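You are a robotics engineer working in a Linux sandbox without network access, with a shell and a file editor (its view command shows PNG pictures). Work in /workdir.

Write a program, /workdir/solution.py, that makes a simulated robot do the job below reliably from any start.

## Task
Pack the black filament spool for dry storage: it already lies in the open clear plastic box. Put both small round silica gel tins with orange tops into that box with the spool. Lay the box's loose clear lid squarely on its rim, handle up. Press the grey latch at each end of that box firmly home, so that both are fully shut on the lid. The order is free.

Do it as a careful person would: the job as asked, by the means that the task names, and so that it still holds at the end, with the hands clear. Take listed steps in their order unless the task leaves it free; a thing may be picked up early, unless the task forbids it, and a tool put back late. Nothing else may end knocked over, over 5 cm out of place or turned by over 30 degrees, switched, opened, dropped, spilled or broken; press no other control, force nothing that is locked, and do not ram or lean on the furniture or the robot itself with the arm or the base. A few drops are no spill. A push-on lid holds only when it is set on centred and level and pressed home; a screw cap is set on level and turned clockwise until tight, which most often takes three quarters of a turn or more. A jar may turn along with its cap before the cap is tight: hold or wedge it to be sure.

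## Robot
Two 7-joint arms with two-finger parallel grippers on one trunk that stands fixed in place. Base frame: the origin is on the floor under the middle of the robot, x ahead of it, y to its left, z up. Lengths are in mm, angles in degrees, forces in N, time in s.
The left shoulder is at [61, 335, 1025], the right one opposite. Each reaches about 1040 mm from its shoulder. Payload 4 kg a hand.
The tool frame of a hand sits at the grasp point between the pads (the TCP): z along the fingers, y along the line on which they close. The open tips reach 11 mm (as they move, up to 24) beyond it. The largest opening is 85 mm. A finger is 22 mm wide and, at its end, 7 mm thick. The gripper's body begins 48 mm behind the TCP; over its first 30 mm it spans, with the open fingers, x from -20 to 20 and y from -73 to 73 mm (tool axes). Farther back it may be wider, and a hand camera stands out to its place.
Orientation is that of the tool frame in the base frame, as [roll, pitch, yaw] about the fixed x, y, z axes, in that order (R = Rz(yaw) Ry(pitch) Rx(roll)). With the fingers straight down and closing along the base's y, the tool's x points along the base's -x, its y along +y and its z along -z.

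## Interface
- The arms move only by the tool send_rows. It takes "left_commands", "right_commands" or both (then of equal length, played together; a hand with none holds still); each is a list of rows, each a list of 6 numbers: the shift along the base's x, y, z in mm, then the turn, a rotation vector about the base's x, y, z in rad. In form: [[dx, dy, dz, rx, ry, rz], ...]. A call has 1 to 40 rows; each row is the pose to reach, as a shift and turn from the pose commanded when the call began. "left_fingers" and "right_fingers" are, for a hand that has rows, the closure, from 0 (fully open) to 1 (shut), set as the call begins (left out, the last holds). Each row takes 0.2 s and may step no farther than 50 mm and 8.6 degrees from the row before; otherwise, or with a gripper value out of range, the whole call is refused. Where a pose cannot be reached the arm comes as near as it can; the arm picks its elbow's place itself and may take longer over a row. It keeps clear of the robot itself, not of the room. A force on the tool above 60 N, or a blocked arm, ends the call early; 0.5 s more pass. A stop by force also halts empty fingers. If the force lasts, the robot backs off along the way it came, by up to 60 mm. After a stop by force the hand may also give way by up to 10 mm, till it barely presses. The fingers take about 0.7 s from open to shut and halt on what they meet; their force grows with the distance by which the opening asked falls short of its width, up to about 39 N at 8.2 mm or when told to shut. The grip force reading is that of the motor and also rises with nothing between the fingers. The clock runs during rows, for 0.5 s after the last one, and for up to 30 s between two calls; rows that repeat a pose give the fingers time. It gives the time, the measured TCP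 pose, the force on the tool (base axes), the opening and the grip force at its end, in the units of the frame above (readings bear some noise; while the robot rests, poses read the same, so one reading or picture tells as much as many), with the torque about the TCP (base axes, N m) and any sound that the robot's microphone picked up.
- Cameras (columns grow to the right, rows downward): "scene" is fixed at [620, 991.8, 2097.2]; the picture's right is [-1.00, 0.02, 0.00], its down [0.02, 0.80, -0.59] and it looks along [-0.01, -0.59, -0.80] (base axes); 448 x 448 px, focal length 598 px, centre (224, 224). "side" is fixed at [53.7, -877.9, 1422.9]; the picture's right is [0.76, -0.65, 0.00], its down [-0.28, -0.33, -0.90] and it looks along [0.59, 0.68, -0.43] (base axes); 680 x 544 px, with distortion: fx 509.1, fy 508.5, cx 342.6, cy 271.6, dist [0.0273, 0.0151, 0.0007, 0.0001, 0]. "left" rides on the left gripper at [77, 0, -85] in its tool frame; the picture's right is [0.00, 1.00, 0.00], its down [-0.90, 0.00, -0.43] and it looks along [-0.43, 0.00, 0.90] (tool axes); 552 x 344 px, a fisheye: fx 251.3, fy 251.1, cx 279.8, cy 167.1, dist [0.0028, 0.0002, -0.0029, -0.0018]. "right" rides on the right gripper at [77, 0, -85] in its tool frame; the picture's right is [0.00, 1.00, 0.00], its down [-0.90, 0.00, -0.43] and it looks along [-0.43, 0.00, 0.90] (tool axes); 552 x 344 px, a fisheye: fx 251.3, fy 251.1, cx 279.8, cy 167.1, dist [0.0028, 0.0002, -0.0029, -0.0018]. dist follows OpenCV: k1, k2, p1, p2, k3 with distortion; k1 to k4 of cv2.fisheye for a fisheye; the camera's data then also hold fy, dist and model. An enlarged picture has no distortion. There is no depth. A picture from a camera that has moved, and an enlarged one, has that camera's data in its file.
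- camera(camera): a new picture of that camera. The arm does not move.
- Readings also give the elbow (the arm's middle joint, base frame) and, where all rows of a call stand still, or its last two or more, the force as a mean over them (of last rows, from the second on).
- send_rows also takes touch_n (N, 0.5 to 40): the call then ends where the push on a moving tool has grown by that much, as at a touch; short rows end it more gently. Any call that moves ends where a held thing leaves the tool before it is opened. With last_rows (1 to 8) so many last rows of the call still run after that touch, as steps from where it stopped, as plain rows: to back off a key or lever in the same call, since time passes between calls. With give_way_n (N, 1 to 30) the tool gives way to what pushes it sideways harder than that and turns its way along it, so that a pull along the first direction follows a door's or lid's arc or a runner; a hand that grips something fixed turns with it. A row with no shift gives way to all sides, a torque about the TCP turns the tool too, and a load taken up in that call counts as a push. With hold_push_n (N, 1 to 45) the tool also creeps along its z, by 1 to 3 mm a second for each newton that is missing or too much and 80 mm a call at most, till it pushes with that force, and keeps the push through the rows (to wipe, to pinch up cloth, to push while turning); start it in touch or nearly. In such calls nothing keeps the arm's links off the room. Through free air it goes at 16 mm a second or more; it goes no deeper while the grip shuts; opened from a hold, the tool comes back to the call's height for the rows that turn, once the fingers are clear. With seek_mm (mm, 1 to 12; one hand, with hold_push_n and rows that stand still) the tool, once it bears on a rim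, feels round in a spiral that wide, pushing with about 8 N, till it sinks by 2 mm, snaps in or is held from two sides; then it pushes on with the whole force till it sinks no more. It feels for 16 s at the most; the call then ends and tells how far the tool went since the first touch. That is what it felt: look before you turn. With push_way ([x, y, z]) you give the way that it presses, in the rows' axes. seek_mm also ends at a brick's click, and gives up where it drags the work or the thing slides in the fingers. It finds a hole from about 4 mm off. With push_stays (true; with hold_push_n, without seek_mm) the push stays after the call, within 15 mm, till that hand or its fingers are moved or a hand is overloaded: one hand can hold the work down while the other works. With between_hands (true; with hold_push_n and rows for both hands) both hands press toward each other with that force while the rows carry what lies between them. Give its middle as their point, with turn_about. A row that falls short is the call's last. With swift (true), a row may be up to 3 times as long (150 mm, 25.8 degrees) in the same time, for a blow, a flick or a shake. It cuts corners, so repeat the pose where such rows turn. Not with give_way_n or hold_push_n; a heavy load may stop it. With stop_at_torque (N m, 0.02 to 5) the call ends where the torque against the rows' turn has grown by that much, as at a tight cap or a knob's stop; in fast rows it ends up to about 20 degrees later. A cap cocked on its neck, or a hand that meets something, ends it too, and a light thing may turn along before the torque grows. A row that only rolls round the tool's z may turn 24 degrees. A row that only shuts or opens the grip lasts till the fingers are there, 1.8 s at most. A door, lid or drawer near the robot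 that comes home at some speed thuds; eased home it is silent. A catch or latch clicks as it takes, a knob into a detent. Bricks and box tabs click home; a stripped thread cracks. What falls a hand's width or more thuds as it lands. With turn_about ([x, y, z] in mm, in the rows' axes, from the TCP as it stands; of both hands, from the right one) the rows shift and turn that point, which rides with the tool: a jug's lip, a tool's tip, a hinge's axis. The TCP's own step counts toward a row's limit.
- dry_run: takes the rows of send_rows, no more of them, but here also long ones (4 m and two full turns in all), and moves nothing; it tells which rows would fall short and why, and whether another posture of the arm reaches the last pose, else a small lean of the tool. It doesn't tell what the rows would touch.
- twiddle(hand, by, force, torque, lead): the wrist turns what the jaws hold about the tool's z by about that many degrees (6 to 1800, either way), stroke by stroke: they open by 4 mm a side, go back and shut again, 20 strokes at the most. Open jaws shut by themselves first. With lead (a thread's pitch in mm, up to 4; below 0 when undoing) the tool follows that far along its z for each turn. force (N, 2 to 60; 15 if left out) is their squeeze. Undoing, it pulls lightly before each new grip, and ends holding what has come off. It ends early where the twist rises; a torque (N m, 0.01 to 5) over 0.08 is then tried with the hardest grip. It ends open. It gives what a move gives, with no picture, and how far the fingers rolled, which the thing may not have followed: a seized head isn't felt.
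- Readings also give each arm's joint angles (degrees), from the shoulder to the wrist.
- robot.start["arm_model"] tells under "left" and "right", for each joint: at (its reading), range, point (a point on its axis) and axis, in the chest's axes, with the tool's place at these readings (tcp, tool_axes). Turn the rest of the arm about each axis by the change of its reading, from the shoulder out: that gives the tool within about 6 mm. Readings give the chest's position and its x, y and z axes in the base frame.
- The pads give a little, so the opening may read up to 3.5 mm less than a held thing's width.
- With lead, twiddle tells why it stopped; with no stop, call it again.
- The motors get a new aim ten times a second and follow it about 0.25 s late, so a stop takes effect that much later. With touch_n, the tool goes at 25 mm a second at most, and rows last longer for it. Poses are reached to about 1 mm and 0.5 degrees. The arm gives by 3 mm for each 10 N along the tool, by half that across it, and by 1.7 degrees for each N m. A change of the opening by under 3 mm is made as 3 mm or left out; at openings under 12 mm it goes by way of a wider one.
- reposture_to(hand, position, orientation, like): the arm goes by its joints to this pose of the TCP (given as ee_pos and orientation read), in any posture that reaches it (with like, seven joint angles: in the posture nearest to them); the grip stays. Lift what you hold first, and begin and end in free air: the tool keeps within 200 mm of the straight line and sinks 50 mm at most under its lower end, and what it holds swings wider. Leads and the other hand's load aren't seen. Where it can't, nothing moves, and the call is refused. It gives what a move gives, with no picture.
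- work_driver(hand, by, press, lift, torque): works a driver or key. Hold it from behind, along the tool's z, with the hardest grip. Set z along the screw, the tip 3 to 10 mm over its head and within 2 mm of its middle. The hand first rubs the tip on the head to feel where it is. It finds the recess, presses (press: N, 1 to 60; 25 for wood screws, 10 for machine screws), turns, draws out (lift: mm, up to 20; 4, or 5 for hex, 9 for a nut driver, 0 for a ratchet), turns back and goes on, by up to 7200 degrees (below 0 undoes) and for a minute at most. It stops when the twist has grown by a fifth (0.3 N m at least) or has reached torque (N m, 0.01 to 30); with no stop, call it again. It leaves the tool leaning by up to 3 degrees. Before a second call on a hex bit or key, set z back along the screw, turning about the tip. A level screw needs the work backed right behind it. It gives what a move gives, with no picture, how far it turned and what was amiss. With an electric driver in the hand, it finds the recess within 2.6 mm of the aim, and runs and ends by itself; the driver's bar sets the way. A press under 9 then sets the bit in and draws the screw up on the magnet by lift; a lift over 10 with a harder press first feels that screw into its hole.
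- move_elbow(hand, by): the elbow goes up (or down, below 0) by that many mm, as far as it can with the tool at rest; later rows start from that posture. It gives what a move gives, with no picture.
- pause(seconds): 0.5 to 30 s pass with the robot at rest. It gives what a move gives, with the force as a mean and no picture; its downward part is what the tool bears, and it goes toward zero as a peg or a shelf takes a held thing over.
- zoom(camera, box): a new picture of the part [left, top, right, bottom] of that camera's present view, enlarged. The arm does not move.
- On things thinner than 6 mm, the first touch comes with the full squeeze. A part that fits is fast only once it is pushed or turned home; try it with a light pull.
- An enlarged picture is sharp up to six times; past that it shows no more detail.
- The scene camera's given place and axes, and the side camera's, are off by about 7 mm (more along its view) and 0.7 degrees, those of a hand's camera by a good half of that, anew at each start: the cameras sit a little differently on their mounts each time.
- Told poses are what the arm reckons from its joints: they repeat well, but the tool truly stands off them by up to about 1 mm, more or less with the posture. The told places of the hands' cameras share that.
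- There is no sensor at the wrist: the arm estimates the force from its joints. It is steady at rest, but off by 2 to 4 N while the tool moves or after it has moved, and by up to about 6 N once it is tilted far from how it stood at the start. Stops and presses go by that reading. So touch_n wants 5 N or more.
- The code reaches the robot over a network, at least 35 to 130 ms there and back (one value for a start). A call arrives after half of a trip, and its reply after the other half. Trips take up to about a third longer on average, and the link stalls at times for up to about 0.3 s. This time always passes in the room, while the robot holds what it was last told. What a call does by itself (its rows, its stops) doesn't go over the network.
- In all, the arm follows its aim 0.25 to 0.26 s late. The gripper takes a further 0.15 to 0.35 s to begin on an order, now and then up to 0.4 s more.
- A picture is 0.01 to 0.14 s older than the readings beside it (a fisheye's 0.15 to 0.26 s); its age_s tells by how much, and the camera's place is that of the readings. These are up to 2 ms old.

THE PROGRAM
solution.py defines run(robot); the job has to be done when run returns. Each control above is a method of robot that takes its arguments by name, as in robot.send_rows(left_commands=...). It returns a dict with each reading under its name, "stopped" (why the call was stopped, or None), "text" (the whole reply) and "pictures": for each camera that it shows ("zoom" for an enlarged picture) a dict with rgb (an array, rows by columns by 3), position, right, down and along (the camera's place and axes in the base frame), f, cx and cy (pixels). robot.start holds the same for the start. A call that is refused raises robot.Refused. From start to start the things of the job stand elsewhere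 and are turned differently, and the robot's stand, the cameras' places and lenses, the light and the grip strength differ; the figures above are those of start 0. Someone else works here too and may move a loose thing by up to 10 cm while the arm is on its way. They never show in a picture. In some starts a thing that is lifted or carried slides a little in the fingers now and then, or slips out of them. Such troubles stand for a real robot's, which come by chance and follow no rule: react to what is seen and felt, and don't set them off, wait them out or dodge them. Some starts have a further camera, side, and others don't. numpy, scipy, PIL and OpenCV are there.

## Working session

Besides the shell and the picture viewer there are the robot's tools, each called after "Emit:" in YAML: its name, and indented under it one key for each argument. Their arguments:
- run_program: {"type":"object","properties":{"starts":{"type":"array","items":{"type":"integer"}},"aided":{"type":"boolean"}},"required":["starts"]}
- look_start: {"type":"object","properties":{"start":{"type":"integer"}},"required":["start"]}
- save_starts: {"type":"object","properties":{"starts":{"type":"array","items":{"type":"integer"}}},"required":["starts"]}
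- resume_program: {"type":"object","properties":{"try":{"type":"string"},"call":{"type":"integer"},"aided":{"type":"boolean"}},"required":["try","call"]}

Start 0 reads:
t: 0.0
left_ee_pos: [370.3, 271.4, 1207.0]
left_orientation: [-180.0, -0.1, 180.0]
left_ft_force: [0.0, 0.0, 0.0]
left_moment: [0.0, 0.0, 0.0]
left_width: 85.0
left_gripper_force: 0.0
left_joint angles: [9.1, 1.4, -1.3, 75.6, 0.0, 103.1, 169.6]
left_elbow: [71.0, 334.0, 1445.1]
right_ee_pos: [356.6, -119.9, 1198.1]
right_orientation: [180.0, 0.0, 180.0]
right_ft_force: [0.0, 0.0, 0.0]
right_moment: [0.0, 0.0, 0.0]
right_width: 85.0
right_gripper_force: 0.1
right_joint angles: [34.9, 7.6, -0.3, 70.3, 0.0, 102.0, 144.8]
right_elbow: [108.7, -302.1, 1441.9]
chest position: [0.0, -0.0, 1024.9]
chest axes: [[1.0, -0.0002, 0.0], [0.0002, 1.0, 0.0], [0.0, 0.0, 1.0]]
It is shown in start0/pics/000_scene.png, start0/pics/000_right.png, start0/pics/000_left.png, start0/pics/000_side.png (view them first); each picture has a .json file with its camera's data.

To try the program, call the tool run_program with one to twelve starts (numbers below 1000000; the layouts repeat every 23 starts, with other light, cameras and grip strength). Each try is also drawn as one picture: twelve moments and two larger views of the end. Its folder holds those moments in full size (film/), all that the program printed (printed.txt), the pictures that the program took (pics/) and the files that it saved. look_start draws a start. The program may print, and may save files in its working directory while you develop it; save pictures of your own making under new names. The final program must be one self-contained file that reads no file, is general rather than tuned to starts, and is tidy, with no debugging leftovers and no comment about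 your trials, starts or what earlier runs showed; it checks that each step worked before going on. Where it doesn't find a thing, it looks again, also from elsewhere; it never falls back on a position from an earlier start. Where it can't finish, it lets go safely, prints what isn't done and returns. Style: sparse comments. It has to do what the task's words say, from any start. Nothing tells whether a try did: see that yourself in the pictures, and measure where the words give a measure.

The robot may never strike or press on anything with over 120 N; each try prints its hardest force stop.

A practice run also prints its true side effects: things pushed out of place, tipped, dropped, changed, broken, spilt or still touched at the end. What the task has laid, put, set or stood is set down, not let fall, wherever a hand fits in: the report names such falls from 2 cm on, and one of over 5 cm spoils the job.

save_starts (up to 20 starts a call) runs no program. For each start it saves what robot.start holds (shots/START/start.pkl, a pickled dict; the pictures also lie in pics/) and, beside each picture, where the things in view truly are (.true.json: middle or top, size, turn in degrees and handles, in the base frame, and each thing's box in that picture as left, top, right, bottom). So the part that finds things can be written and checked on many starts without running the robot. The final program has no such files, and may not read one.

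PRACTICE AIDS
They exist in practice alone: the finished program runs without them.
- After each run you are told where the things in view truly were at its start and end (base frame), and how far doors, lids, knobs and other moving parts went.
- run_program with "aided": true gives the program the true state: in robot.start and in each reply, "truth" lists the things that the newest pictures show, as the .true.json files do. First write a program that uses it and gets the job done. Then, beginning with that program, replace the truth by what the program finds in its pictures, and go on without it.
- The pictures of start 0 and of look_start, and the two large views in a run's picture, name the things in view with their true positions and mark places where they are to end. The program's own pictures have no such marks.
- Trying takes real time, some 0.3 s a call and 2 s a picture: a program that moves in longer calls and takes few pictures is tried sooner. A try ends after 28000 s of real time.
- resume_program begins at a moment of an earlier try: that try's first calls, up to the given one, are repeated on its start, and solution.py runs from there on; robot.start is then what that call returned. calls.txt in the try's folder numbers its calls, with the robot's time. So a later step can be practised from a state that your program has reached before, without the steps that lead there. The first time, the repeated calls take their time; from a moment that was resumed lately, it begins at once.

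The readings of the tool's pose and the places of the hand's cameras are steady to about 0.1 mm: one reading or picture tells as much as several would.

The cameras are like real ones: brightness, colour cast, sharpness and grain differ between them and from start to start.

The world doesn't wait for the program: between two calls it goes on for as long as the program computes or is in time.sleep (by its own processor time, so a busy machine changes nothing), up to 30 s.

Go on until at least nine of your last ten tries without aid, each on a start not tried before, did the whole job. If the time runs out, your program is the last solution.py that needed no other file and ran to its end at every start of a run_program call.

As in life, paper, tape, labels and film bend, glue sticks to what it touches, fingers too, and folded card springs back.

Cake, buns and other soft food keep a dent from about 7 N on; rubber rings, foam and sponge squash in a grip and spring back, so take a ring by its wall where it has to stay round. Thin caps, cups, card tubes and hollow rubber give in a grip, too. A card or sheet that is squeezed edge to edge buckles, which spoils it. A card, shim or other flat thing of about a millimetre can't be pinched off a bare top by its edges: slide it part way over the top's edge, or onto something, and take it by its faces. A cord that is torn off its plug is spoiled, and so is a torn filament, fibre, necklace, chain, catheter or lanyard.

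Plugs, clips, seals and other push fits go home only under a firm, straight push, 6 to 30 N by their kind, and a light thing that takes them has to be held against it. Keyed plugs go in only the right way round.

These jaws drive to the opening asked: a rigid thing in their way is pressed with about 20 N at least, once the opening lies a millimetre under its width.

```bash
cd /workdir; ls -laR . | head -50; cat start0/pics/*.json; nproc; free -g; python3 -c "import cv2, scipy, numpy; print(cv2.__version__, scipy.__version__, numpy.__version__)"; pip list 2>/dev/null
```

```text
.:
total 16
drwxr-xr-x  4 agent agent 4096 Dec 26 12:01 .
drwxr-xr-x 22 root  root  4096 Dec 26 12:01 ..
drwxr-xr-x  2 agent agent 4096 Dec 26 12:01 pics
drwxr-xr-x  3 agent agent 4096 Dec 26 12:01 start0

./pics:
total 8
drwxr-xr-x 2 agent agent 4096 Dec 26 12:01 .
drwxr-xr-x 4 agent agent 4096 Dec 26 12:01 ..

./start0:
total 12
drwxr-xr-x 3 agent agent 4096 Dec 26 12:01 .
drwxr-xr-x 4 agent agent 4096 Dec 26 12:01 ..
drwxr-xr-x 2 agent agent 4096 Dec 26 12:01 pics

./start0/pics:
total 1360
drwxr-xr-x 2 agent agent   4096 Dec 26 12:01 .
drwxr-xr-x 3 agent agent   4096 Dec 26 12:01 ..
-rw-r--r-- 1 agent agent    271 Jan  1  1970 000_left.json
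-rw-r--r-- 1 agent agent 284401 Jan  1  1970 000_left.png
-rw-r--r-- 1 agent agent    273 Jan  1  1970 000_right.json
-rw-r--r-- 1 agent agent 282374 Jan  1  1970 000_right.png
-rw-r--r-- 1 agent agent    194 Jan  1  1970 000_scene.json
-rw-r--r-- 1 agent agent 311314 Jan  1  1970 000_scene.png
-rw-r--r-- 1 agent agent    273 Jan  1  1970 000_side.json
-rw-r--r-- 1 agent agent 482514 Jan  1  1970 000_side.png
{"position": [294.2, 272.4, 1292.8], "right": [-0.0003, 1.0, -0.002], "down": [0.9042, 0.0011, 0.4271], "along": [0.4271, -0.0017, -0.9042], "f": 251.3, "cx": 279.8, "cy": 167.1, "fy": 251.1, "dist": [0.0028, 0.0002, -0.0029, -0.0018], "model": "fisheye", "age_s": 0.214}{"position": [280.5, -119.6, 1282.8], "right": [-0.0005, 1.0, -0.0012], "down": [0.9035, 0.0009, 0.4286], "along": [0.4286, -0.0009, -0.9035], "f": 251.3, "cx": 279.8, "cy": 167.1, "fy": 251.1, "dist": [0.0028, 0.0002, -0.0029, -0.0018], "model": "fisheye", "age_s": 0.205}{"position": [620.0, 991.8, 2097.2], "right": [-0.9997, 0.0236, 0.0], "down": [0.019, 0.8043, -0.5939], "along": [-0.014, -0.5937, -0.8045], "f": 598.0, "cx": 224.0, "cy": 224.0, "age_s": 0.033}{"position": [53.7, -877.9, 1422.9], "right": [0.7601, -0.6498, 0.0], "down": [-0.2826, -0.3305, -0.9005], "along": [0.5852, 0.6844, -0.4349], "f": 509.1, "cx": 342.6, "cy": 271.6, "fy": 508.5, "dist": [0.0273, 0.0151, 0.0007, 0.0001, 0], "model": "radial", "age_s": 0.044}2
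               total        used        free      shared  buff/cache   available
Mem:               3           0           3           0           0           3
Swap:              0           0           0
4.12.0 1.16.1 2.3.5
```

View /workdir/start0/pics/000_scene.png

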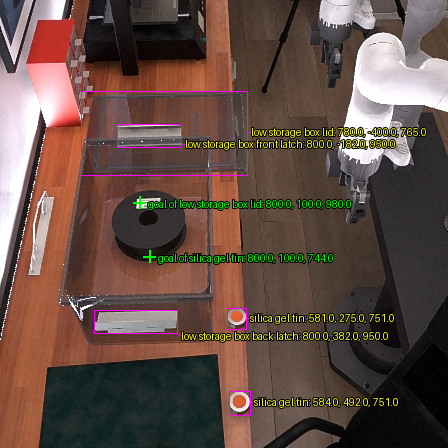

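View /workdir/start0/pics/000_side.png

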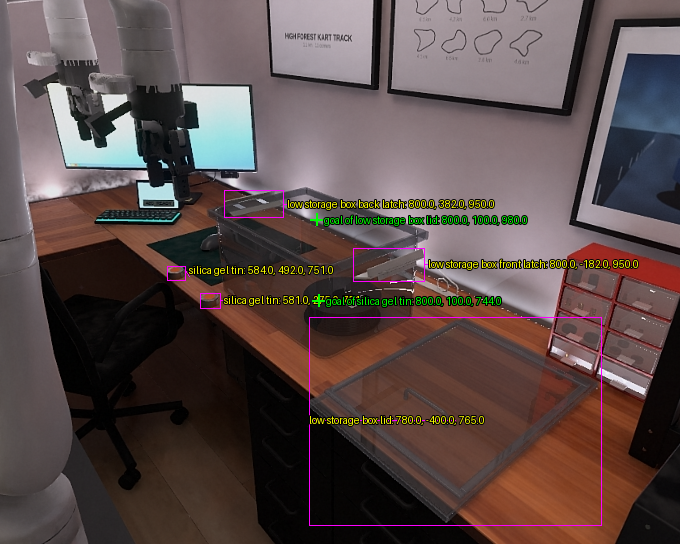

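View /workdir/start0/pics/000_left.png

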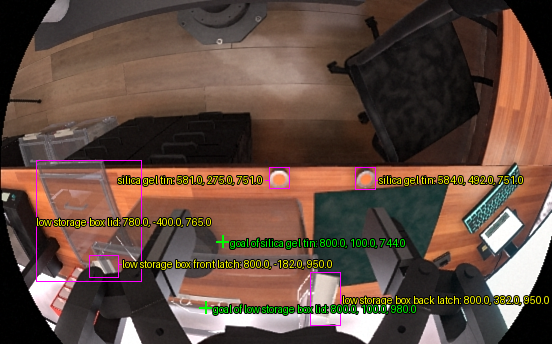

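View /workdir/start0/pics/000_right.png

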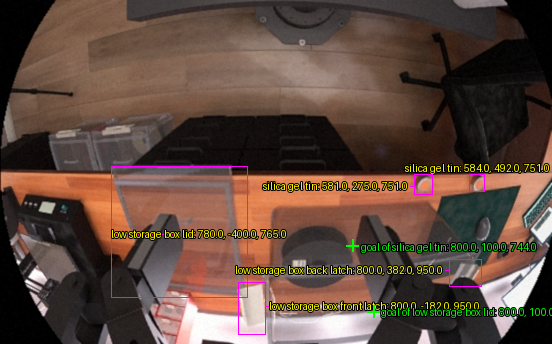

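Emit:
save_starts:
  starts: [0,1,2,3,4,5,6,7,8,9,10,11]

```text
shots/0: start.pkl, pics/000_scene.true.json, pics/000_right.true.json, pics/000_left.true.json, pics/000_side.true.json
shots/1: start.pkl, pics/000_scene.true.json, pics/000_right.true.json, pics/000_left.true.json, pics/000_side.true.json
shots/2: start.pkl, pics/000_scene.true.json, pics/000_right.true.json, pics/000_left.true.json, pics/000_side.true.json
shots/3: start.pkl, pics/000_scene.true.json, pics/000_right.true.json, pics/000_left.true.json, pics/000_side.true.json
shots/4: start.pkl, pics/000_scene.true.json, pics/000_right.true.json, pics/000_left.true.json, pics/000_side.true.json
shots/5: start.pkl, pics/000_scene.true.json, pics/000_right.true.json, pics/000_left.true.json, pics/000_side.true.json
shots/6: start.pkl, pics/000_scene.true.json, pics/000_right.true.json, pics/000_left.true.json, pics/000_side.true.json
shots/7: start.pkl, pics/000_scene.true.json, pics/000_right.true.json, pics/000_left.true.json, pics/000_side.true.json
shots/8: start.pkl, pics/000_scene.true.json, pics/000_right.true.json, pics/000_left.true.json, pics/000_side.true.json
shots/9: start.pkl, pics/000_scene.true.json, pics/000_right.true.json, pics/000_left.true.json, pics/000_side.true.json
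shots/10: start.pkl, pics/000_scene.true.json, pics/000_right.true.json, pics/000_left.true.json, pics/000_side.true.json
shots/11: start.pkl, pics/000_scene.true.json, pics/000_right.true.json, pics/000_left.true.json, pics/000_side.true.json
```

```bash
cd /workdir; ls shots/0 shots/0/pics; for f in shots/0/pics/*.true.json; do echo $f; cat $f; echo; done; python3 -c "
import pickle
d=pickle.load(open('shots/0/start.pkl','rb'))
for k,v in d.items():
    if k=='pictures':
        for c,p in v.items(): print(c,{a:(b if a!='rgb' else b.shape) for a,b in p.items()})
    else: print(k,':',v)
"
```

```text
shots/0:
pics
start.pkl

shots/0/pics:
000_left.json
000_left.png
000_left.true.json
000_right.json
000_right.png
000_right.true.json
000_scene.json
000_scene.png
000_scene.true.json
000_side.json
000_side.png
000_side.true.json
shots/0/pics/000_left.true.json
{"time_s": 0.0, "things": [{"name": "silica gel tin", "centre": [584.0, 492.0, 751.0], "size": [48.0, 48.0, 22.0], "yaw": 89.0, "tilt": 0, "foot_top_z": [740.0, 762.0], "box": [355, 167, 375, 189]}, {"name": "low storage box", "top": [800.0, 100.0, 744.0], "size": [285.0, 430.0], "yaw": 0.0}, {"name": "silica gel tin", "centre": [581.0, 275.0, 751.0], "size": [48.0, 48.0, 22.0], "yaw": 94.0, "tilt": 0, "foot_top_z": [740.0, 762.0], "box": [269, 167, 289, 188]}, {"name": "low storage box lid", "centre": [780.0, -400.0, 765.0], "size": [343.0, 498.0, 50.0], "yaw": -90.0, "tilt": 0, "foot_top_z": [740.0, 790.0], "handles": [[680.0, -400.0, 783.0]], "box": [36, 160, 141, 281]}, {"name": "low storage box rim", "top": [800.0, 100.0, 980.0], "size": [16.0, 12.0], "yaw": 0.0}, {"name": "low storage box front latch", "centre": [800.0, -182.0, 950.0], "handles": [[800.0, -199.0, 946.0]], "moves": "turns", "axis": [1.0, 0.0,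 0.0], "pivot": [800.0, -152.0, 940.0], "now": 70.0, "shut_open": [0.0, 70.0], "box": [89, 255, 118, 277]}, {"name": "low storage box back latch", "centre": [800.0, 382.0, 950.0], "handles": [[800.0, 399.0, 946.0]], "moves": "turns", "axis": [-1.0, 0.0, 0.0], "pivot": [800.0, 352.0, 940.0], "now": 70.0, "shut_open": [0.0, 70.0], "box": [310, 272, 340, 325]}]}
shots/0/pics/000_right.true.json
{"time_s": 0.0, "things": [{"name": "silica gel tin", "centre": [584.0, 492.0, 751.0], "size": [48.0, 48.0, 22.0], "yaw": 89.0, "tilt": 0, "foot_top_z": [740.0, 762.0], "box": [469, 174, 484, 191]}, {"name": "low storage box", "top": [800.0, 100.0, 744.0], "size": [285.0, 430.0], "yaw": 0.0}, {"name": "silica gel tin", "centre": [581.0, 275.0, 751.0], "size": [48.0, 48.0, 22.0], "yaw": 94.0, "tilt": 0, "foot_top_z": [740.0, 762.0], "box": [414, 174, 432, 194]}, {"name": "low storage box lid", "centre": [780.0, -400.0, 765.0], "size": [343.0, 498.0, 50.0], "yaw": -90.0, "tilt": 0, "foot_top_z": [740.0, 790.0], "handles": [[680.0, -400.0, 783.0]], "box": [111, 166, 247, 297]}, {"name": "low storage box rim", "top": [800.0, 100.0, 980.0], "size": [16.0, 12.0], "yaw": 0.0}, {"name": "low storage box front latch", "centre": [800.0, -182.0, 950.0], "handles": [[800.0, -199.0, 946.0]], "moves": "turns", "axis": [1.0, 0.0, 0.0], "pivot": [800.0, -152.0, 940.0], "now": 70.0, "shut_open": [0.0, 70.0], "box": [238, 282, 265, 334]}, {"name": "low storage box back latch", "centre": [800.0, 382.0, 950.0], "handles": [[800.0, 399.0, 946.0]], "moves": "turns", "axis": [-1.0, 0.0, 0.0], "pivot": [800.0, 352.0, 940.0], "now": 70.0, "shut_open": [0.0, 70.0], "box": [449, 259, 481, 286]}]}
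shots/0/pics/000_scene.true.json
{"time_s": 0.0, "things": [{"name": "silica gel tin", "centre": [584.0, 492.0, 751.0], "size": [48.0, 48.0, 22.0], "yaw": 89.0, "tilt": 0, "foot_top_z": [740.0, 762.0], "box": [229, 391, 250, 415]}, {"name": "low storage box", "top": [800.0, 100.0, 744.0], "size": [285.0, 430.0], "yaw": 0.0}, {"name": "silica gel tin", "centre": [581.0, 275.0, 751.0], "size": [48.0, 48.0, 22.0], "yaw": 94.0, "tilt": 0, "foot_top_z": [740.0, 762.0], "box": [227, 308, 246, 329]}, {"name": "low storage box lid", "centre": [780.0, -400.0, 765.0], "size": [343.0, 498.0, 50.0], "yaw": -90.0, "tilt": 0, "foot_top_z": [740.0, 790.0], "handles": [[680.0, -400.0, 783.0]], "box": [81, 91, 247, 175]}, {"name": "low storage box rim", "top": [800.0, 100.0, 980.0], "size": [16.0, 12.0], "yaw": 0.0}, {"name": "low storage box front latch", "centre": [800.0, -182.0, 950.0], "handles": [[800.0, -199.0, 946.0]], "moves": "turns", "axis": [1.0, 0.0, 0.0], "pivot": [800.0, -152.0, 940.0], "now": 70.0, "shut_open": [0.0, 70.0], "box": [117, 124, 181, 147]}, {"name": "low storage box back latch", "centre": [800.0, 382.0, 950.0], "handles": [[800.0, 399.0, 946.0]], "moves": "turns", "axis": [-1.0, 0.0, 0.0], "pivot": [800.0, 352.0, 940.0], "now": 70.0, "shut_open": [0.0, 70.0], "box": [94, 310, 177, 333]}]}
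shots/0/pics/000_side.true.json
{"time_s": 0.0, "things": [{"name": "silica gel tin", "centre": [584.0, 492.0, 751.0], "size": [48.0, 48.0, 22.0], "yaw": 89.0, "tilt": 0, "foot_top_z": [740.0, 762.0], "box": [167, 266, 185, 280]}, {"name": "low storage box", "top": [800.0, 100.0, 744.0], "size": [285.0, 430.0], "yaw": 0.0}, {"name": "silica gel tin", "centre": [581.0, 275.0, 751.0], "size": [48.0, 48.0, 22.0], "yaw": 94.0, "tilt": 0, "foot_top_z": [740.0, 762.0], "box": [200, 293, 220, 308]}, {"name": "low storage box lid", "centre": [780.0, -400.0, 765.0], "size": [343.0, 498.0, 50.0], "yaw": -90.0, "tilt": 0, "foot_top_z": [740.0, 790.0], "handles": [[680.0, -400.0, 783.0]], "box": [309, 317, 601, 525]}, {"name": "low storage box rim", "top": [800.0, 100.0, 980.0], "size": [16.0, 12.0], "yaw": 0.0}, {"name": "low storage box front latch", "centre": [800.0, -182.0, 950.0], "handles": [[800.0, -199.0, 946.0]], "moves": "turns", "axis": [1.0, 0.0, 0.0], "pivot": [800.0, -152.0, 940.0], "now": 70.0, "shut_open": [0.0, 70.0], "box": [353, 248, 424, 281]}, {"name": "low storage box back latch", "centre": [800.0, 382.0, 950.0], "handles": [[800.0, 399.0, 946.0]], "moves": "turns", "axis": [-1.0, 0.0, 0.0], "pivot": [800.0, 352.0, 940.0], "now": 70.0, "shut_open": [0.0, 70.0], "box": [224, 190, 283, 217]}]}
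stopped : None
text : t: 0.0
left_ee_pos: [370.3, 271.4, 1207.0]
left_orientation: [-180.0, -0.1, 180.0]
left_ft_force: [0.0, 0.0, 0.0]
left_moment: [0.0, 0.0, 0.0]
left_width: 85.0
left_gripper_force: 0.0
left_joint angles: [9.1, 1.4, -1.3, 75.6, 0.0, 103.1, 169.6]
left_elbow: [71.0, 334.0, 1445.1]
right_ee_pos: [356.6, -119.9, 1198.1]
right_orientation: [180.0, 0.0, 180.0]
right_ft_force: [0.0, 0.0, 0.0]
right_moment: [0.0, 0.0, 0.0]
right_width: 85.0
right_gripper_force: 0.1
right_joint angles: [34.9, 7.6, -0.3, 70.3, 0.0, 102.0, 144.8]
right_elbow: [108.7, -302.1, 1441.9]
chest position: [0.0, -0.0, 1024.9]
chest axes: [[1.0, -0.0002, 0.0], [0.0002, 1.0, 0.0], [0.0, 0.0, 1.0]]
t : 0.0
left_ee_pos : [370.3, 271.4, 1207.0]
left_orientation : [-180.0, -0.1, 180.0]
left_ft_force : [0.0, 0.0, 0.0]
left_moment : [0.0, 0.0, 0.0]
left_width : 85.0
left_gripper_force : 0.0
left_joint angles : [9.1, 1.4, -1.3, 75.6, 0.0, 103.1, 169.6]
left_elbow : [71.0, 334.0, 1445.1]
right_ee_pos : [356.6, -119.9, 1198.1]
right_orientation : [180.0, 0.0, 180.0]
right_ft_force : [0.0, 0.0, 0.0]
right_moment : [0.0, 0.0, 0.0]
right_width : 85.0
right_gripper_force : 0.1
right_joint angles : [34.9, 7.6, -0.3, 70.3, 0.0, 102.0, 144.8]
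right_elbow : [108.7, -302.1, 1441.9]
chest position : [0.0, -0.0, 1024.9]
chest axes : [[1.0, -0.0002, 0.0], [0.0002, 1.0, 0.0], [0.0, 0.0, 1.0]]
scene {'position': array([ 620. ,  991.8, 2097.2]), 'right': array([-0.9997,  0.0236,  0.    ]), 'down': array([ 0.019 ,  0.8043, -0.5939]), 'along': array([-0.014 , -0.5937, -0.8045]), 'f': 598.0, 'cx': 224.0, 'cy': 224.0, 'age_s': 0.033, 'rgb': (448, 448, 3)}
right {'position': array([ 280.5, -119.6, 1282.8]), 'right': array([-5.0e-04,  1.0e+00, -1.2e-03]), 'down': array([9.035e-01, 9.000e-04, 4.286e-01]), 'along': array([ 4.286e-01, -9.000e-04, -9.035e-01]), 'f': 251.3, 'cx': 279.8, 'cy': 167.1, 'fy': 251.1, 'dist': array([ 0.0028,  0.0002, -0.0029, -0.0018]), 'model': 'fisheye', 'age_s': 0.205, 'rgb': (344, 552, 3)}
left {'position': array([ 294.2,  272.4, 1292.8]), 'right': array([-3.e-04,  1.e+00, -2.e-03]), 'down': array([0.9042, 0.0011, 0.4271]), 'along': array([ 0.4271, -0.0017, -0.9042]), 'f': 251.3, 'cx': 279.8, 'cy': 167.1, 'fy': 251.1, 'dist': array([ 0.0028,  0.0002, -0.0029, -0.0018]), 'model': 'fisheye', 'age_s': 0.214, 'rgb': (344, 552, 3)}
side {'position': array([  53.7, -877.9, 1422.9]), 'right': array([ 0.7601, -0.6498,  0.    ]), 'down': array([-0.2826, -0.3305, -0.9005]), 'along': array([ 0.5852,  0.6844, -0.4349]), 'f': 509.1, 'cx': 342.6, 'cy': 271.6, 'fy': 508.5, 'dist': array([0.0273, 0.0151, 0.0007, 0.0001, 0.    ]), 'model': 'radial', 'age_s': 0.044, 'rgb': (544, 680, 3)}
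arm_model : {'left': {'at': [9.08, 1.4, -1.32, 75.56, -0.02, 103.13, 169.64], 'range': [[-175.0, 175.0], [-126.0, 126.0], [-175.0, 175.0], [2.0, 145.0], [-175.0, 175.0], [-117.0, 117.0], [-175.0, 175.0]], 'point': [[60.0, 330.0, -128.4], [60.8, 335.3, 0.0], [66.9, 340.8, 210.3], [70.8, 333.7, 420.6], [269.4, 290.8, 467.7], [370.9, 272.1, 491.6], [370.6, 271.8, 324.1]], 'axis': [[0.0, 0.0, -1.0], [0.1578, 0.9875, 0.0], [0.0241, -0.0039, 0.9997], [0.1804, 0.9836, -0.0006], [0.9582, -0.1757, 0.2257], [0.1805, 0.9836, -0.0008], [-0.0017, -0.0005, -1.0]], 'slides': [False, False, False, False, False, False, False], 'tcp': [370.3, 271.7, 182.1], 'tool_axes': [[-1.0, 0.0006, 0.0017], [0.0006, 1.0, -0.0005], [-0.0017, -0.0005, -1.0]]}, 'right': {'at': [34.85, 7.65, -0.31, 70.29, 0.04, 102.03, 144.84], 'range': [[-175.0, 175.0], [-126.0, 126.0], [-175.0, 175.0], [2.0, 145.0], [-175.0, 175.0], [-117.0, 117.0], [-175.0, 175.0]], 'point': [[60.0, -330.0, -128.4], [63.1, -334.4, 0.0], [89.7, -323.6, 208.5], [109.0, -302.4, 417.0], [272.0, -179.9, 460.6], [356.6, -120.1, 482.7], [356.6, -119.9, 315.3]], 'axis': [[0.0, 0.0, 1.0], [-0.5715, 0.8206, 0.0], [-0.1092, -0.0761, -0.9911], [-0.5759, 0.8175, 0.0007], [-0.7996, -0.5631, -0.209], [-0.5758, 0.8176, 0.0], [-0.0005, -0.0004, 1.0]], 'slides': [False, False, False, False, False, False, False], 'tcp': [356.6, -119.8, 173.2], 'tool_axes': [[-1.0, 0.0001, -0.0005], [0.0001, 1.0, 0.0004], [0.0005, 0.0004, -1.0]]}}
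```

```bash
cd /workdir; python3 -c "
import pickle, json,glob
for s in range(12):
    d=pickle.load(open(f'shots/{s}/start.pkl','rb'))
    print('==',s,list(d['pictures']),d['left_ee_pos'],d['right_ee_pos'],d['chest position'] if 'chest position' in d else '', d['pictures']['scene']['position'])
    seen={}
    for f in glob.glob(f'shots/{s}/pics/*.true.json'):
        t=json.load(open(f))
        t=t if isinstance(t,list) else t.get('things',t)
        for o in t:
            o=dict(o); o.pop('box',None)
            seen[json.dumps(o)]=1
    for k in sorted(seen): print('  ',k)
"
```

```text
== 0 ['scene', 'right', 'left', 'side'] [370.3, 271.4, 1207.0] [356.6, -119.9, 1198.1] [0.0, -0.0, 1024.9] [ 620.   991.8 2097.2]
   {"name": "low storage box back latch", "centre": [800.0, 382.0, 950.0], "handles": [[800.0, 399.0, 946.0]], "moves": "turns", "axis": [-1.0, 0.0, 0.0], "pivot": [800.0, 352.0, 940.0], "now": 70.0, "shut_open": [0.0, 70.0]}
   {"name": "low storage box front latch", "centre": [800.0, -182.0, 950.0], "handles": [[800.0, -199.0, 946.0]], "moves": "turns", "axis": [1.0, 0.0, 0.0], "pivot": [800.0, -152.0, 940.0], "now": 70.0, "shut_open": [0.0, 70.0]}
   {"name": "low storage box lid", "centre": [780.0, -400.0, 765.0], "size": [343.0, 498.0, 50.0], "yaw": -90.0, "tilt": 0, "foot_top_z": [740.0, 790.0], "handles": [[680.0, -400.0, 783.0]]}
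   {"name": "low storage box rim", "top": [800.0, 100.0, 980.0], "size": [16.0, 12.0], "yaw": 0.0}
   {"name": "low storage box", "top": [800.0, 100.0, 744.0], "size": [285.0, 430.0], "yaw": 0.0}
   {"name": "silica gel tin", "centre": [581.0, 275.0, 751.0], "size": [48.0, 48.0, 22.0], "yaw": 94.0, "tilt": 0, "foot_top_z": [740.0, 762.0]}
   {"name": "silica gel tin", "centre": [584.0, 492.0, 751.0], "size": [48.0, 48.0, 22.0], "yaw": 89.0, "tilt": 0, "foot_top_z": [740.0, 762.0]}
== 1 ['scene', 'right', 'left', 'side'] [384.3, 252.0, 1170.9] [361.3, -104.8, 1171.0] [-0.0, -0.2, 1024.7] [ 596.2  760.9 1789.5]
   {"name": "low storage box back latch", "centre": [750.0, 382.0, 950.0], "handles": [[750.0, 399.0, 946.0]], "moves": "turns", "axis": [-1.0, 0.0, 0.0], "pivot": [750.0, 352.0, 940.0], "now": 70.0, "shut_open": [0.0, 70.0]}
   {"name": "low storage box front latch", "centre": [750.0, -182.0, 950.0], "handles": [[750.0, -199.0, 946.0]], "moves": "turns", "axis": [1.0, 0.0, 0.0], "pivot": [750.0, -152.0, 940.0], "now": 70.0, "shut_open": [0.0, 70.0]}
   {"name": "low storage box lid", "centre": [715.0, -397.0, 765.0], "size": [343.0, 498.0, 50.0], "yaw": -87.0, "tilt": 0, "foot_top_z": [740.0, 790.0], "handles": [[615.0, -403.0, 783.0]]}
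   {"name": "low storage box rim", "top": [750.0, 100.0, 980.0], "size": [16.0, 12.0], "yaw": 0.0}
   {"name": "low storage box", "top": [750.0, 100.0, 744.0], "size": [285.0, 430.0], "yaw": 0.0}
   {"name": "silica gel tin", "centre": [530.0, 450.0, 751.0], "size": [48.0, 48.0, 22.0], "yaw": -90.0, "tilt": 0, "foot_top_z": [740.0, 762.0]}
   {"name": "silica gel tin", "centre": [538.0, 295.0, 751.0], "size": [48.0, 48.0, 22.0], "yaw": -108.0, "tilt": 0, "foot_top_z": [740.0, 762.0]}
== 2 ['scene', 'right', 'left', 'side'] [409.4, 209.0, 1171.1] [360.5, -106.8, 1208.2] [0.1, -0.0, 1024.8] [  36.9 1309.7 2156.1]
   {"name": "low storage box back latch", "centre": [750.0, 382.0, 950.0], "handles": [[750.0, 399.0, 946.0]], "moves": "turns", "axis": [-1.0, 0.0, 0.0], "pivot": [750.0, 352.0, 940.0], "now": 70.0, "shut_open": [0.0, 70.0]}
   {"name": "low storage box front latch", "centre": [750.0, -182.0, 950.0], "handles": [[750.0, -199.0, 946.0]], "moves": "turns", "axis": [1.0, 0.0, 0.0], "pivot": [750.0, -152.0, 940.0], "now": 70.0, "shut_open": [0.0, 70.0]}
   {"name": "low storage box lid", "centre": [730.0, -400.0, 765.0], "size": [343.0, 498.0, 50.0], "yaw": -90.0, "tilt": 0, "foot_top_z": [740.0, 790.0], "handles": [[630.0, -400.0, 783.0]]}
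   {"name": "low storage box rim", "top": [750.0, 100.0, 980.0], "size": [16.0, 12.0], "yaw": 0.0}
   {"name": "low storage box", "top": [750.0, 100.0, 744.0], "size": [285.0, 430.0], "yaw": 0.0}
   {"name": "silica gel tin", "centre": [530.0, 450.0, 751.0], "size": [48.0, 48.0, 22.0], "yaw": -90.0, "tilt": 0, "foot_top_z": [740.0, 762.0]}
   {"name": "silica gel tin", "centre": [536.0, 292.0, 751.0], "size": [48.0, 48.0, 22.0], "yaw": 82.0, "tilt": 0, "foot_top_z": [740.0, 762.0]}
== 3 ['scene', 'right', 'left', 'side'] [336.7, 167.6, 1171.0] [365.0, -90.4, 1171.0] [-0.2, 0.1, 1024.7] [ 327.7  585.1 1893.5]
   {"name": "low storage box back latch", "centre": [750.0, 382.0, 950.0], "handles": [[750.0, 399.0, 946.0]], "moves": "turns", "axis": [-1.0, 0.0, 0.0], "pivot": [750.0, 352.0, 940.0], "now": 70.0, "shut_open": [0.0, 70.0]}
   {"name": "low storage box front latch", "centre": [750.0, -182.0, 950.0], "handles": [[750.0, -199.0, 946.0]], "moves": "turns", "axis": [1.0, 0.0, 0.0], "pivot": [750.0, -152.0, 940.0], "now": 70.0, "shut_open": [0.0, 70.0]}
   {"name": "low storage box lid", "centre": [702.0, -414.0, 765.0], "size": [343.0, 498.0, 50.0], "yaw": -95.0, "tilt": 0, "foot_top_z": [740.0, 790.0], "handles": [[602.0, -406.0, 783.0]]}
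   {"name": "low storage box rim", "top": [750.0, 100.0, 980.0], "size": [16.0, 12.0], "yaw": 0.0}
   {"name": "low storage box", "top": [750.0, 100.0, 744.0], "size": [285.0, 430.0], "yaw": 0.0}
   {"name": "silica gel tin", "centre": [530.0, 450.0, 751.0], "size": [48.0, 48.0, 22.0], "yaw": -90.0, "tilt": 0, "foot_top_z": [740.0, 762.0]}
   {"name": "silica gel tin", "centre": [536.0, 323.0, 751.0], "size": [48.0, 48.0, 22.0], "yaw": -68.0, "tilt": 0, "foot_top_z": [740.0, 762.0]}
== 4 ['scene', 'right', 'left', 'side'] [67.6, 679.9, 1171.3] [369.3, 71.7, 1171.3] [0.0, 0.0, 1025.0] [1218.4 -373.1 2071.1]
   {"name": "low storage box back latch", "centre": [295.0, 765.0, 950.0], "handles": [[283.0, 777.0, 946.0]], "moves": "turns", "axis": [-0.71, -0.71, 0.0], "pivot": [317.0, 744.0, 940.0], "now": 70.0, "shut_open": [0.0, 70.0]}
   {"name": "low storage box front latch", "centre": [695.0, 366.0, 950.0], "handles": [[706.0, 354.0, 946.0]], "moves": "turns", "axis": [0.71, 0.71, 0.0], "pivot": [673.0, 387.0, 940.0], "now": 70.0, "shut_open": [0.0, 70.0]}
   {"name": "low storage box lid", "centre": [834.0, 198.0, 765.0], "size": [343.0, 498.0, 50.0], "yaw": -45.0, "tilt": 0, "foot_top_z": [740.0, 790.0], "handles": [[764.0, 127.0, 783.0]]}
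   {"name": "low storage box rim", "top": [495.0, 566.0, 980.0], "size": [16.0, 12.0], "yaw": 45.0}
   {"name": "low storage box", "top": [495.0, 566.0, 744.0], "size": [285.0, 430.0], "yaw": 45.0}
   {"name": "silica gel tin", "centre": [195.0, 559.0, 751.0], "size": [48.0, 48.0, 22.0], "yaw": -41.0, "tilt": 0, "foot_top_z": [740.0, 762.0]}
   {"name": "silica gel tin", "centre": [92.0, 658.0, 751.0], "size": [48.0, 48.0, 22.0], "yaw": -45.0, "tilt": 0, "foot_top_z": [740.0, 762.0]}
== 5 ['scene', 'right', 'left', 'side'] [323.5, 191.9, 1243.5] [361.6, -103.2, 1201.0] [-0.2, 0.1, 1025.0] [ 266.7  832.9 1737.4]
   {"name": "low storage box back latch", "centre": [750.0, 382.0, 950.0], "handles": [[750.0, 399.0, 946.0]], "moves": "turns", "axis": [-1.0, 0.0, 0.0], "pivot": [750.0, 352.0, 940.0], "now": 70.0, "shut_open": [0.0, 70.0]}
   {"name": "low storage box front latch", "centre": [750.0, -182.0, 950.0], "handles": [[750.0, -199.0, 946.0]], "moves": "turns", "axis": [1.0, 0.0, 0.0], "pivot": [750.0, -152.0, 940.0], "now": 70.0, "shut_open": [0.0, 70.0]}
   {"name": "low storage box lid", "centre": [730.0, -400.0, 765.0], "size": [343.0, 498.0, 50.0], "yaw": -90.0, "tilt": 0, "foot_top_z": [740.0, 790.0], "handles": [[630.0, -400.0, 783.0]]}
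   {"name": "low storage box rim", "top": [750.0, 100.0, 980.0], "size": [16.0, 12.0], "yaw": 0.0}
   {"name": "low storage box", "top": [750.0, 100.0, 744.0], "size": [285.0, 430.0], "yaw": 0.0}
   {"name": "silica gel tin", "centre": [530.0, 380.0, 751.0], "size": [48.0, 48.0, 22.0], "yaw": -90.0, "tilt": 0, "foot_top_z": [740.0, 762.0]}
   {"name": "silica gel tin", "centre": [533.0, 556.0, 751.0], "size": [48.0, 48.0, 22.0], "yaw": 92.0, "tilt": 0, "foot_top_z": [740.0, 762.0]}
== 6 ['scene', 'right', 'left', 'side'] [369.5, 273.6, 1170.5] [366.1, -86.8, 1170.7] [-0.1, -0.1, 1024.9] [ 783.1  732.1 1837.6]
   {"name": "low storage box back latch", "centre": [750.0, 382.0, 950.0], "handles": [[750.0, 399.0, 946.0]], "moves": "turns", "axis": [-1.0, 0.0, 0.0], "pivot": [750.0, 352.0, 940.0], "now": 70.0, "shut_open": [0.0, 70.0]}
   {"name": "low storage box front latch", "centre": [750.0, -182.0, 950.0], "handles": [[750.0, -199.0, 946.0]], "moves": "turns", "axis": [1.0, 0.0, 0.0], "pivot": [750.0, -152.0, 940.0], "now": 70.0, "shut_open": [0.0, 70.0]}
   {"name": "low storage box lid", "centre": [730.0, -400.0, 765.0], "size": [343.0, 498.0, 50.0], "yaw": -90.0, "tilt": 0, "foot_top_z": [740.0, 790.0], "handles": [[630.0, -400.0, 783.0]]}
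   {"name": "low storage box rim", "top": [750.0, 100.0, 980.0], "size": [16.0, 12.0], "yaw": 0.0}
   {"name": "low storage box", "top": [750.0, 100.0, 744.0], "size": [285.0, 430.0], "yaw": 0.0}
   {"name": "silica gel tin", "centre": [530.0, 380.0, 751.0], "size": [48.0, 48.0, 22.0], "yaw": -90.0, "tilt": 0, "foot_top_z": [740.0, 762.0]}
   {"name": "silica gel tin", "centre": [530.0, 477.0, 751.0], "size": [48.0, 48.0, 22.0], "yaw": -82.0, "tilt": 0, "foot_top_z": [740.0, 762.0]}
== 7 ['scene', 'right', 'left', 'side'] [377.5, 262.5, 1198.7] [353.6, -128.2, 1171.0] [-0.1, 0.0, 1024.8] [ 669.6  722.6 1829.5]
   {"name": "low storage box back latch", "centre": [750.0, 382.0, 950.0], "handles": [[750.0, 399.0, 946.0]], "moves": "turns", "axis": [-1.0, 0.0, 0.0], "pivot": [750.0, 352.0, 940.0], "now": 70.0, "shut_open": [0.0, 70.0]}
   {"name": "low storage box front latch", "centre": [750.0, -182.0, 950.0], "handles": [[750.0, -199.0, 946.0]], "moves": "turns", "axis": [1.0, 0.0, 0.0], "pivot": [750.0, -152.0, 940.0], "now": 70.0, "shut_open": [0.0, 70.0]}
   {"name": "low storage box lid", "centre": [730.0, -400.0, 765.0], "size": [343.0, 498.0, 50.0], "yaw": -90.0, "tilt": 0, "foot_top_z": [740.0, 790.0], "handles": [[630.0, -400.0, 783.0]]}
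   {"name": "low storage box rim", "top": [750.0, 100.0, 980.0], "size": [16.0, 12.0], "yaw": 0.0}
   {"name": "low storage box", "top": [750.0, 100.0, 744.0], "size": [285.0, 430.0], "yaw": 0.0}
   {"name": "silica gel tin", "centre": [530.0, 450.0, 751.0], "size": [48.0, 48.0, 22.0], "yaw": -90.0, "tilt": 0, "foot_top_z": [740.0, 762.0]}
   {"name": "silica gel tin", "centre": [532.0, 327.0, 751.0], "size": [48.0, 48.0, 22.0], "yaw": -26.0, "tilt": 0, "foot_top_z": [740.0, 762.0]}
== 8 ['scene', 'right', 'left', 'side'] [377.0, 263.1, 1200.2] [456.9, -50.7, 1170.9] [-0.1, -0.1, 1024.8] [ 735.6  712.9 1868.8]
   {"name": "low storage box back latch", "centre": [750.0, 432.0, 950.0], "handles": [[750.0, 449.0, 946.0]], "moves": "turns", "axis": [-1.0, 0.0, 0.0], "pivot": [750.0, 402.0, 940.0], "now": 70.0, "shut_open": [0.0, 70.0]}
   {"name": "low storage box front latch", "centre": [750.0, -132.0, 950.0], "handles": [[750.0, -149.0, 946.0]], "moves": "turns", "axis": [1.0, 0.0, 0.0], "pivot": [750.0, -102.0, 940.0], "now": 70.0, "shut_open": [0.0, 70.0]}
   {"name": "low storage box lid", "centre": [700.0, -337.0, 765.0], "size": [343.0, 498.0, 50.0], "yaw": -94.0, "tilt": 0, "foot_top_z": [740.0, 790.0], "handles": [[600.0, -330.0, 783.0]]}
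   {"name": "low storage box rim", "top": [750.0, 150.0, 980.0], "size": [16.0, 12.0], "yaw": 0.0}
   {"name": "low storage box", "top": [750.0, 150.0, 744.0], "size": [285.0, 430.0], "yaw": 0.0}
   {"name": "silica gel tin", "centre": [530.0, 430.0, 751.0], "size": [48.0, 48.0, 22.0], "yaw": -90.0, "tilt": 0, "foot_top_z": [740.0, 762.0]}
   {"name": "silica gel tin", "centre": [530.0, 500.0, 751.0], "size": [48.0, 48.0, 22.0], "yaw": -90.0, "tilt": 0, "foot_top_z": [740.0, 762.0]}
== 9 ['scene', 'right', 'left', 'side'] [61.7, 675.5, 1171.3] [370.1, 67.8, 1170.8] [0.0, 0.2, 1024.9] [ 937.3 -782.  1810.5]
   {"name": "low storage box back latch", "centre": [295.0, 765.0, 950.0], "handles": [[283.0, 777.0, 946.0]], "moves": "turns", "axis": [-0.71, -0.71, 0.0], "pivot": [317.0, 744.0, 940.0], "now": 70.0, "shut_open": [0.0, 70.0]}
   {"name": "low storage box front latch", "centre": [695.0, 366.0, 950.0], "handles": [[706.0, 354.0, 946.0]], "moves": "turns", "axis": [0.71, 0.71, 0.0], "pivot": [673.0, 387.0, 940.0], "now": 70.0, "shut_open": [0.0, 70.0]}
   {"name": "low storage box lid", "centre": [834.0, 198.0, 765.0], "size": [343.0, 498.0, 50.0], "yaw": -45.0, "tilt": 0, "foot_top_z": [740.0, 790.0], "handles": [[764.0, 127.0, 783.0]]}
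   {"name": "low storage box rim", "top": [495.0, 566.0, 980.0], "size": [16.0, 12.0], "yaw": 45.0}
   {"name": "low storage box", "top": [495.0, 566.0, 744.0], "size": [285.0, 430.0], "yaw": 45.0}
   {"name": "silica gel tin", "centre": [276.0, 491.0, 751.0], "size": [48.0, 48.0, 22.0], "yaw": 124.0, "tilt": 0, "foot_top_z": [740.0, 762.0]}
   {"name": "silica gel tin", "centre": [92.0, 658.0, 751.0], "size": [48.0, 48.0, 22.0], "yaw": -45.0, "tilt": 0, "foot_top_z": [740.0, 762.0]}
== 10 ['scene', 'right', 'left', 'side'] [365.9, 279.2, 1170.9] [363.5, -96.4, 1171.0] [-0.0, 0.1, 1025.0] [ 394.5 1210.  1847.5]
   {"name": "low storage box back latch", "centre": [800.0, 432.0, 950.0], "handles": [[800.0, 449.0, 946.0]], "moves": "turns", "axis": [-1.0, 0.0, 0.0], "pivot": [800.0, 402.0, 940.0], "now": 70.0, "shut_open": [0.0, 70.0]}
   {"name": "low storage box front latch", "centre": [800.0, -132.0, 950.0], "handles": [[800.0, -149.0, 946.0]], "moves": "turns", "axis": [1.0, 0.0, 0.0], "pivot": [800.0, -102.0, 940.0], "now": 70.0, "shut_open": [0.0, 70.0]}
   {"name": "low storage box lid", "centre": [780.0, -350.0, 765.0], "size": [343.0, 498.0, 50.0], "yaw": -90.0, "tilt": 0, "foot_top_z": [740.0, 790.0], "handles": [[680.0, -350.0, 783.0]]}
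   {"name": "low storage box rim", "top": [800.0, 150.0, 980.0], "size": [16.0, 12.0], "yaw": 0.0}
   {"name": "low storage box", "top": [800.0, 150.0, 744.0], "size": [285.0, 430.0], "yaw": 0.0}
   {"name": "silica gel tin", "centre": [577.0, 531.0, 751.0], "size": [48.0, 48.0, 22.0], "yaw": -90.0, "tilt": 0, "foot_top_z": [740.0, 762.0]}
   {"name": "silica gel tin", "centre": [588.0, 312.0, 751.0], "size": [48.0, 48.0, 22.0], "yaw": 161.0, "tilt": 0, "foot_top_z": [740.0, 762.0]}
== 11 ['scene', 'right', 'left', 'side'] [323.2, 477.1, 1171.1] [459.6, 24.2, 1171.1] [0.1, -0.1, 1024.7] [-170.3 1200.9 1939. ]
   {"name": "low storage box back latch", "centre": [295.0, 765.0, 950.0], "handles": [[283.0, 777.0, 946.0]], "moves": "turns", "axis": [-0.71, -0.71, 0.0], "pivot": [317.0, 744.0, 940.0], "now": 70.0, "shut_open": [0.0, 70.0]}
   {"name": "low storage box front latch", "centre": [695.0, 366.0, 950.0], "handles": [[706.0, 354.0, 946.0]], "moves": "turns", "axis": [0.71, 0.71, 0.0], "pivot": [673.0, 387.0, 940.0], "now": 70.0, "shut_open": [0.0, 70.0]}
   {"name": "low storage box lid", "centre": [834.0, 198.0, 765.0], "size": [343.0, 498.0, 50.0], "yaw": -45.0, "tilt": 0, "foot_top_z": [740.0, 790.0], "handles": [[764.0, 127.0, 783.0]]}
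   {"name": "low storage box rim", "top": [495.0, 566.0, 980.0], "size": [16.0, 12.0], "yaw": 45.0}
   {"name": "low storage box", "centre": [495.0, 566.0, 860.0], "size": [333.0, 488.0, 240.0], "yaw": 45.0, "tilt": 0, "foot_top_z": [740.0, 980.0]}
   {"name": "low storage box", "top": [495.0, 566.0, 744.0], "size": [285.0, 430.0], "yaw": 45.0}
   {"name": "silica gel tin", "centre": [141.0, 608.0, 751.0], "size": [48.0, 48.0, 22.0], "yaw": -45.0, "tilt": 0, "foot_top_z": [740.0, 762.0]}
   {"name": "silica gel tin", "centre": [226.0, 539.0, 751.0], "size": [48.0, 48.0, 22.0], "yaw": 50.0, "tilt": 0, "foot_top_z": [740.0, 762.0]}
```

Emit:
save_starts:
  starts: [12,13,14,15,16,17,18,19,20,21,22,23,24,25,26,27,28,29,30,31]

```text
shots/12: start.pkl, pics/000_scene.true.json, pics/000_right.true.json, pics/000_left.true.json, pics/000_side.true.json
shots/13: start.pkl, pics/000_scene.true.json, pics/000_right.true.json, pics/000_left.true.json, pics/000_side.true.json
shots/14: start.pkl, pics/000_scene.true.json, pics/000_right.true.json, pics/000_left.true.json, pics/000_side.true.json
shots/15: start.pkl, pics/000_scene.true.json, pics/000_right.true.json, pics/000_left.true.json, pics/000_side.true.json
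shots/16: start.pkl, pics/000_scene.true.json, pics/000_right.true.json, pics/000_left.true.json, pics/000_side.true.json
shots/17: start.pkl, pics/000_scene.true.json, pics/000_right.true.json, pics/000_left.true.json, pics/000_side.true.json
shots/18: start.pkl, pics/000_scene.true.json, pics/000_right.true.json, pics/000_left.true.json, pics/000_side.true.json
shots/19: start.pkl, pics/000_scene.true.json, pics/000_right.true.json, pics/000_left.true.json, pics/000_side.true.json
shots/20: start.pkl, pics/000_scene.true.json, pics/000_right.true.json, pics/000_left.true.json, pics/000_side.true.json
shots/21: start.pkl, pics/000_scene.true.json, pics/000_right.true.json, pics/000_left.true.json, pics/000_side.true.json
shots/22: start.pkl, pics/000_scene.true.json, pics/000_right.true.json, pics/000_left.true.json, pics/000_side.true.json
shots/23: start.pkl, pics/000_scene.true.json, pics/000_right.true.json, pics/000_left.true.json, pics/000_side.true.json
shots/24: start.pkl, pics/000_scene.true.json, pics/000_right.true.json, pics/000_left.true.json, pics/000_side.true.json
shots/25: start.pkl, pics/000_scene.true.json, pics/000_right.true.json, pics/000_left.true.json, pics/000_side.true.json
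shots/26: start.pkl, pics/000_scene.true.json, pics/000_right.true.json, pics/000_left.true.json, pics/000_side.true.json
shots/27: start.pkl, pics/000_scene.true.json, pics/000_right.true.json, pics/000_left.true.json, pics/000_side.true.json
shots/28: start.pkl, pics/000_scene.true.json, pics/000_right.true.json, pics/000_left.true.json, pics/000_side.true.json
shots/29: start.pkl, pics/000_scene.true.json, pics/000_right.true.json, pics/000_left.true.json, pics/000_side.true.json
shots/30: start.pkl, pics/000_scene.true.json, pics/000_right.true.json, pics/000_left.true.json, pics/000_side.true.json
shots/31: start.pkl, pics/000_scene.true.json, pics/000_right.true.json, pics/000_left.true.json, pics/000_side.true.json
```

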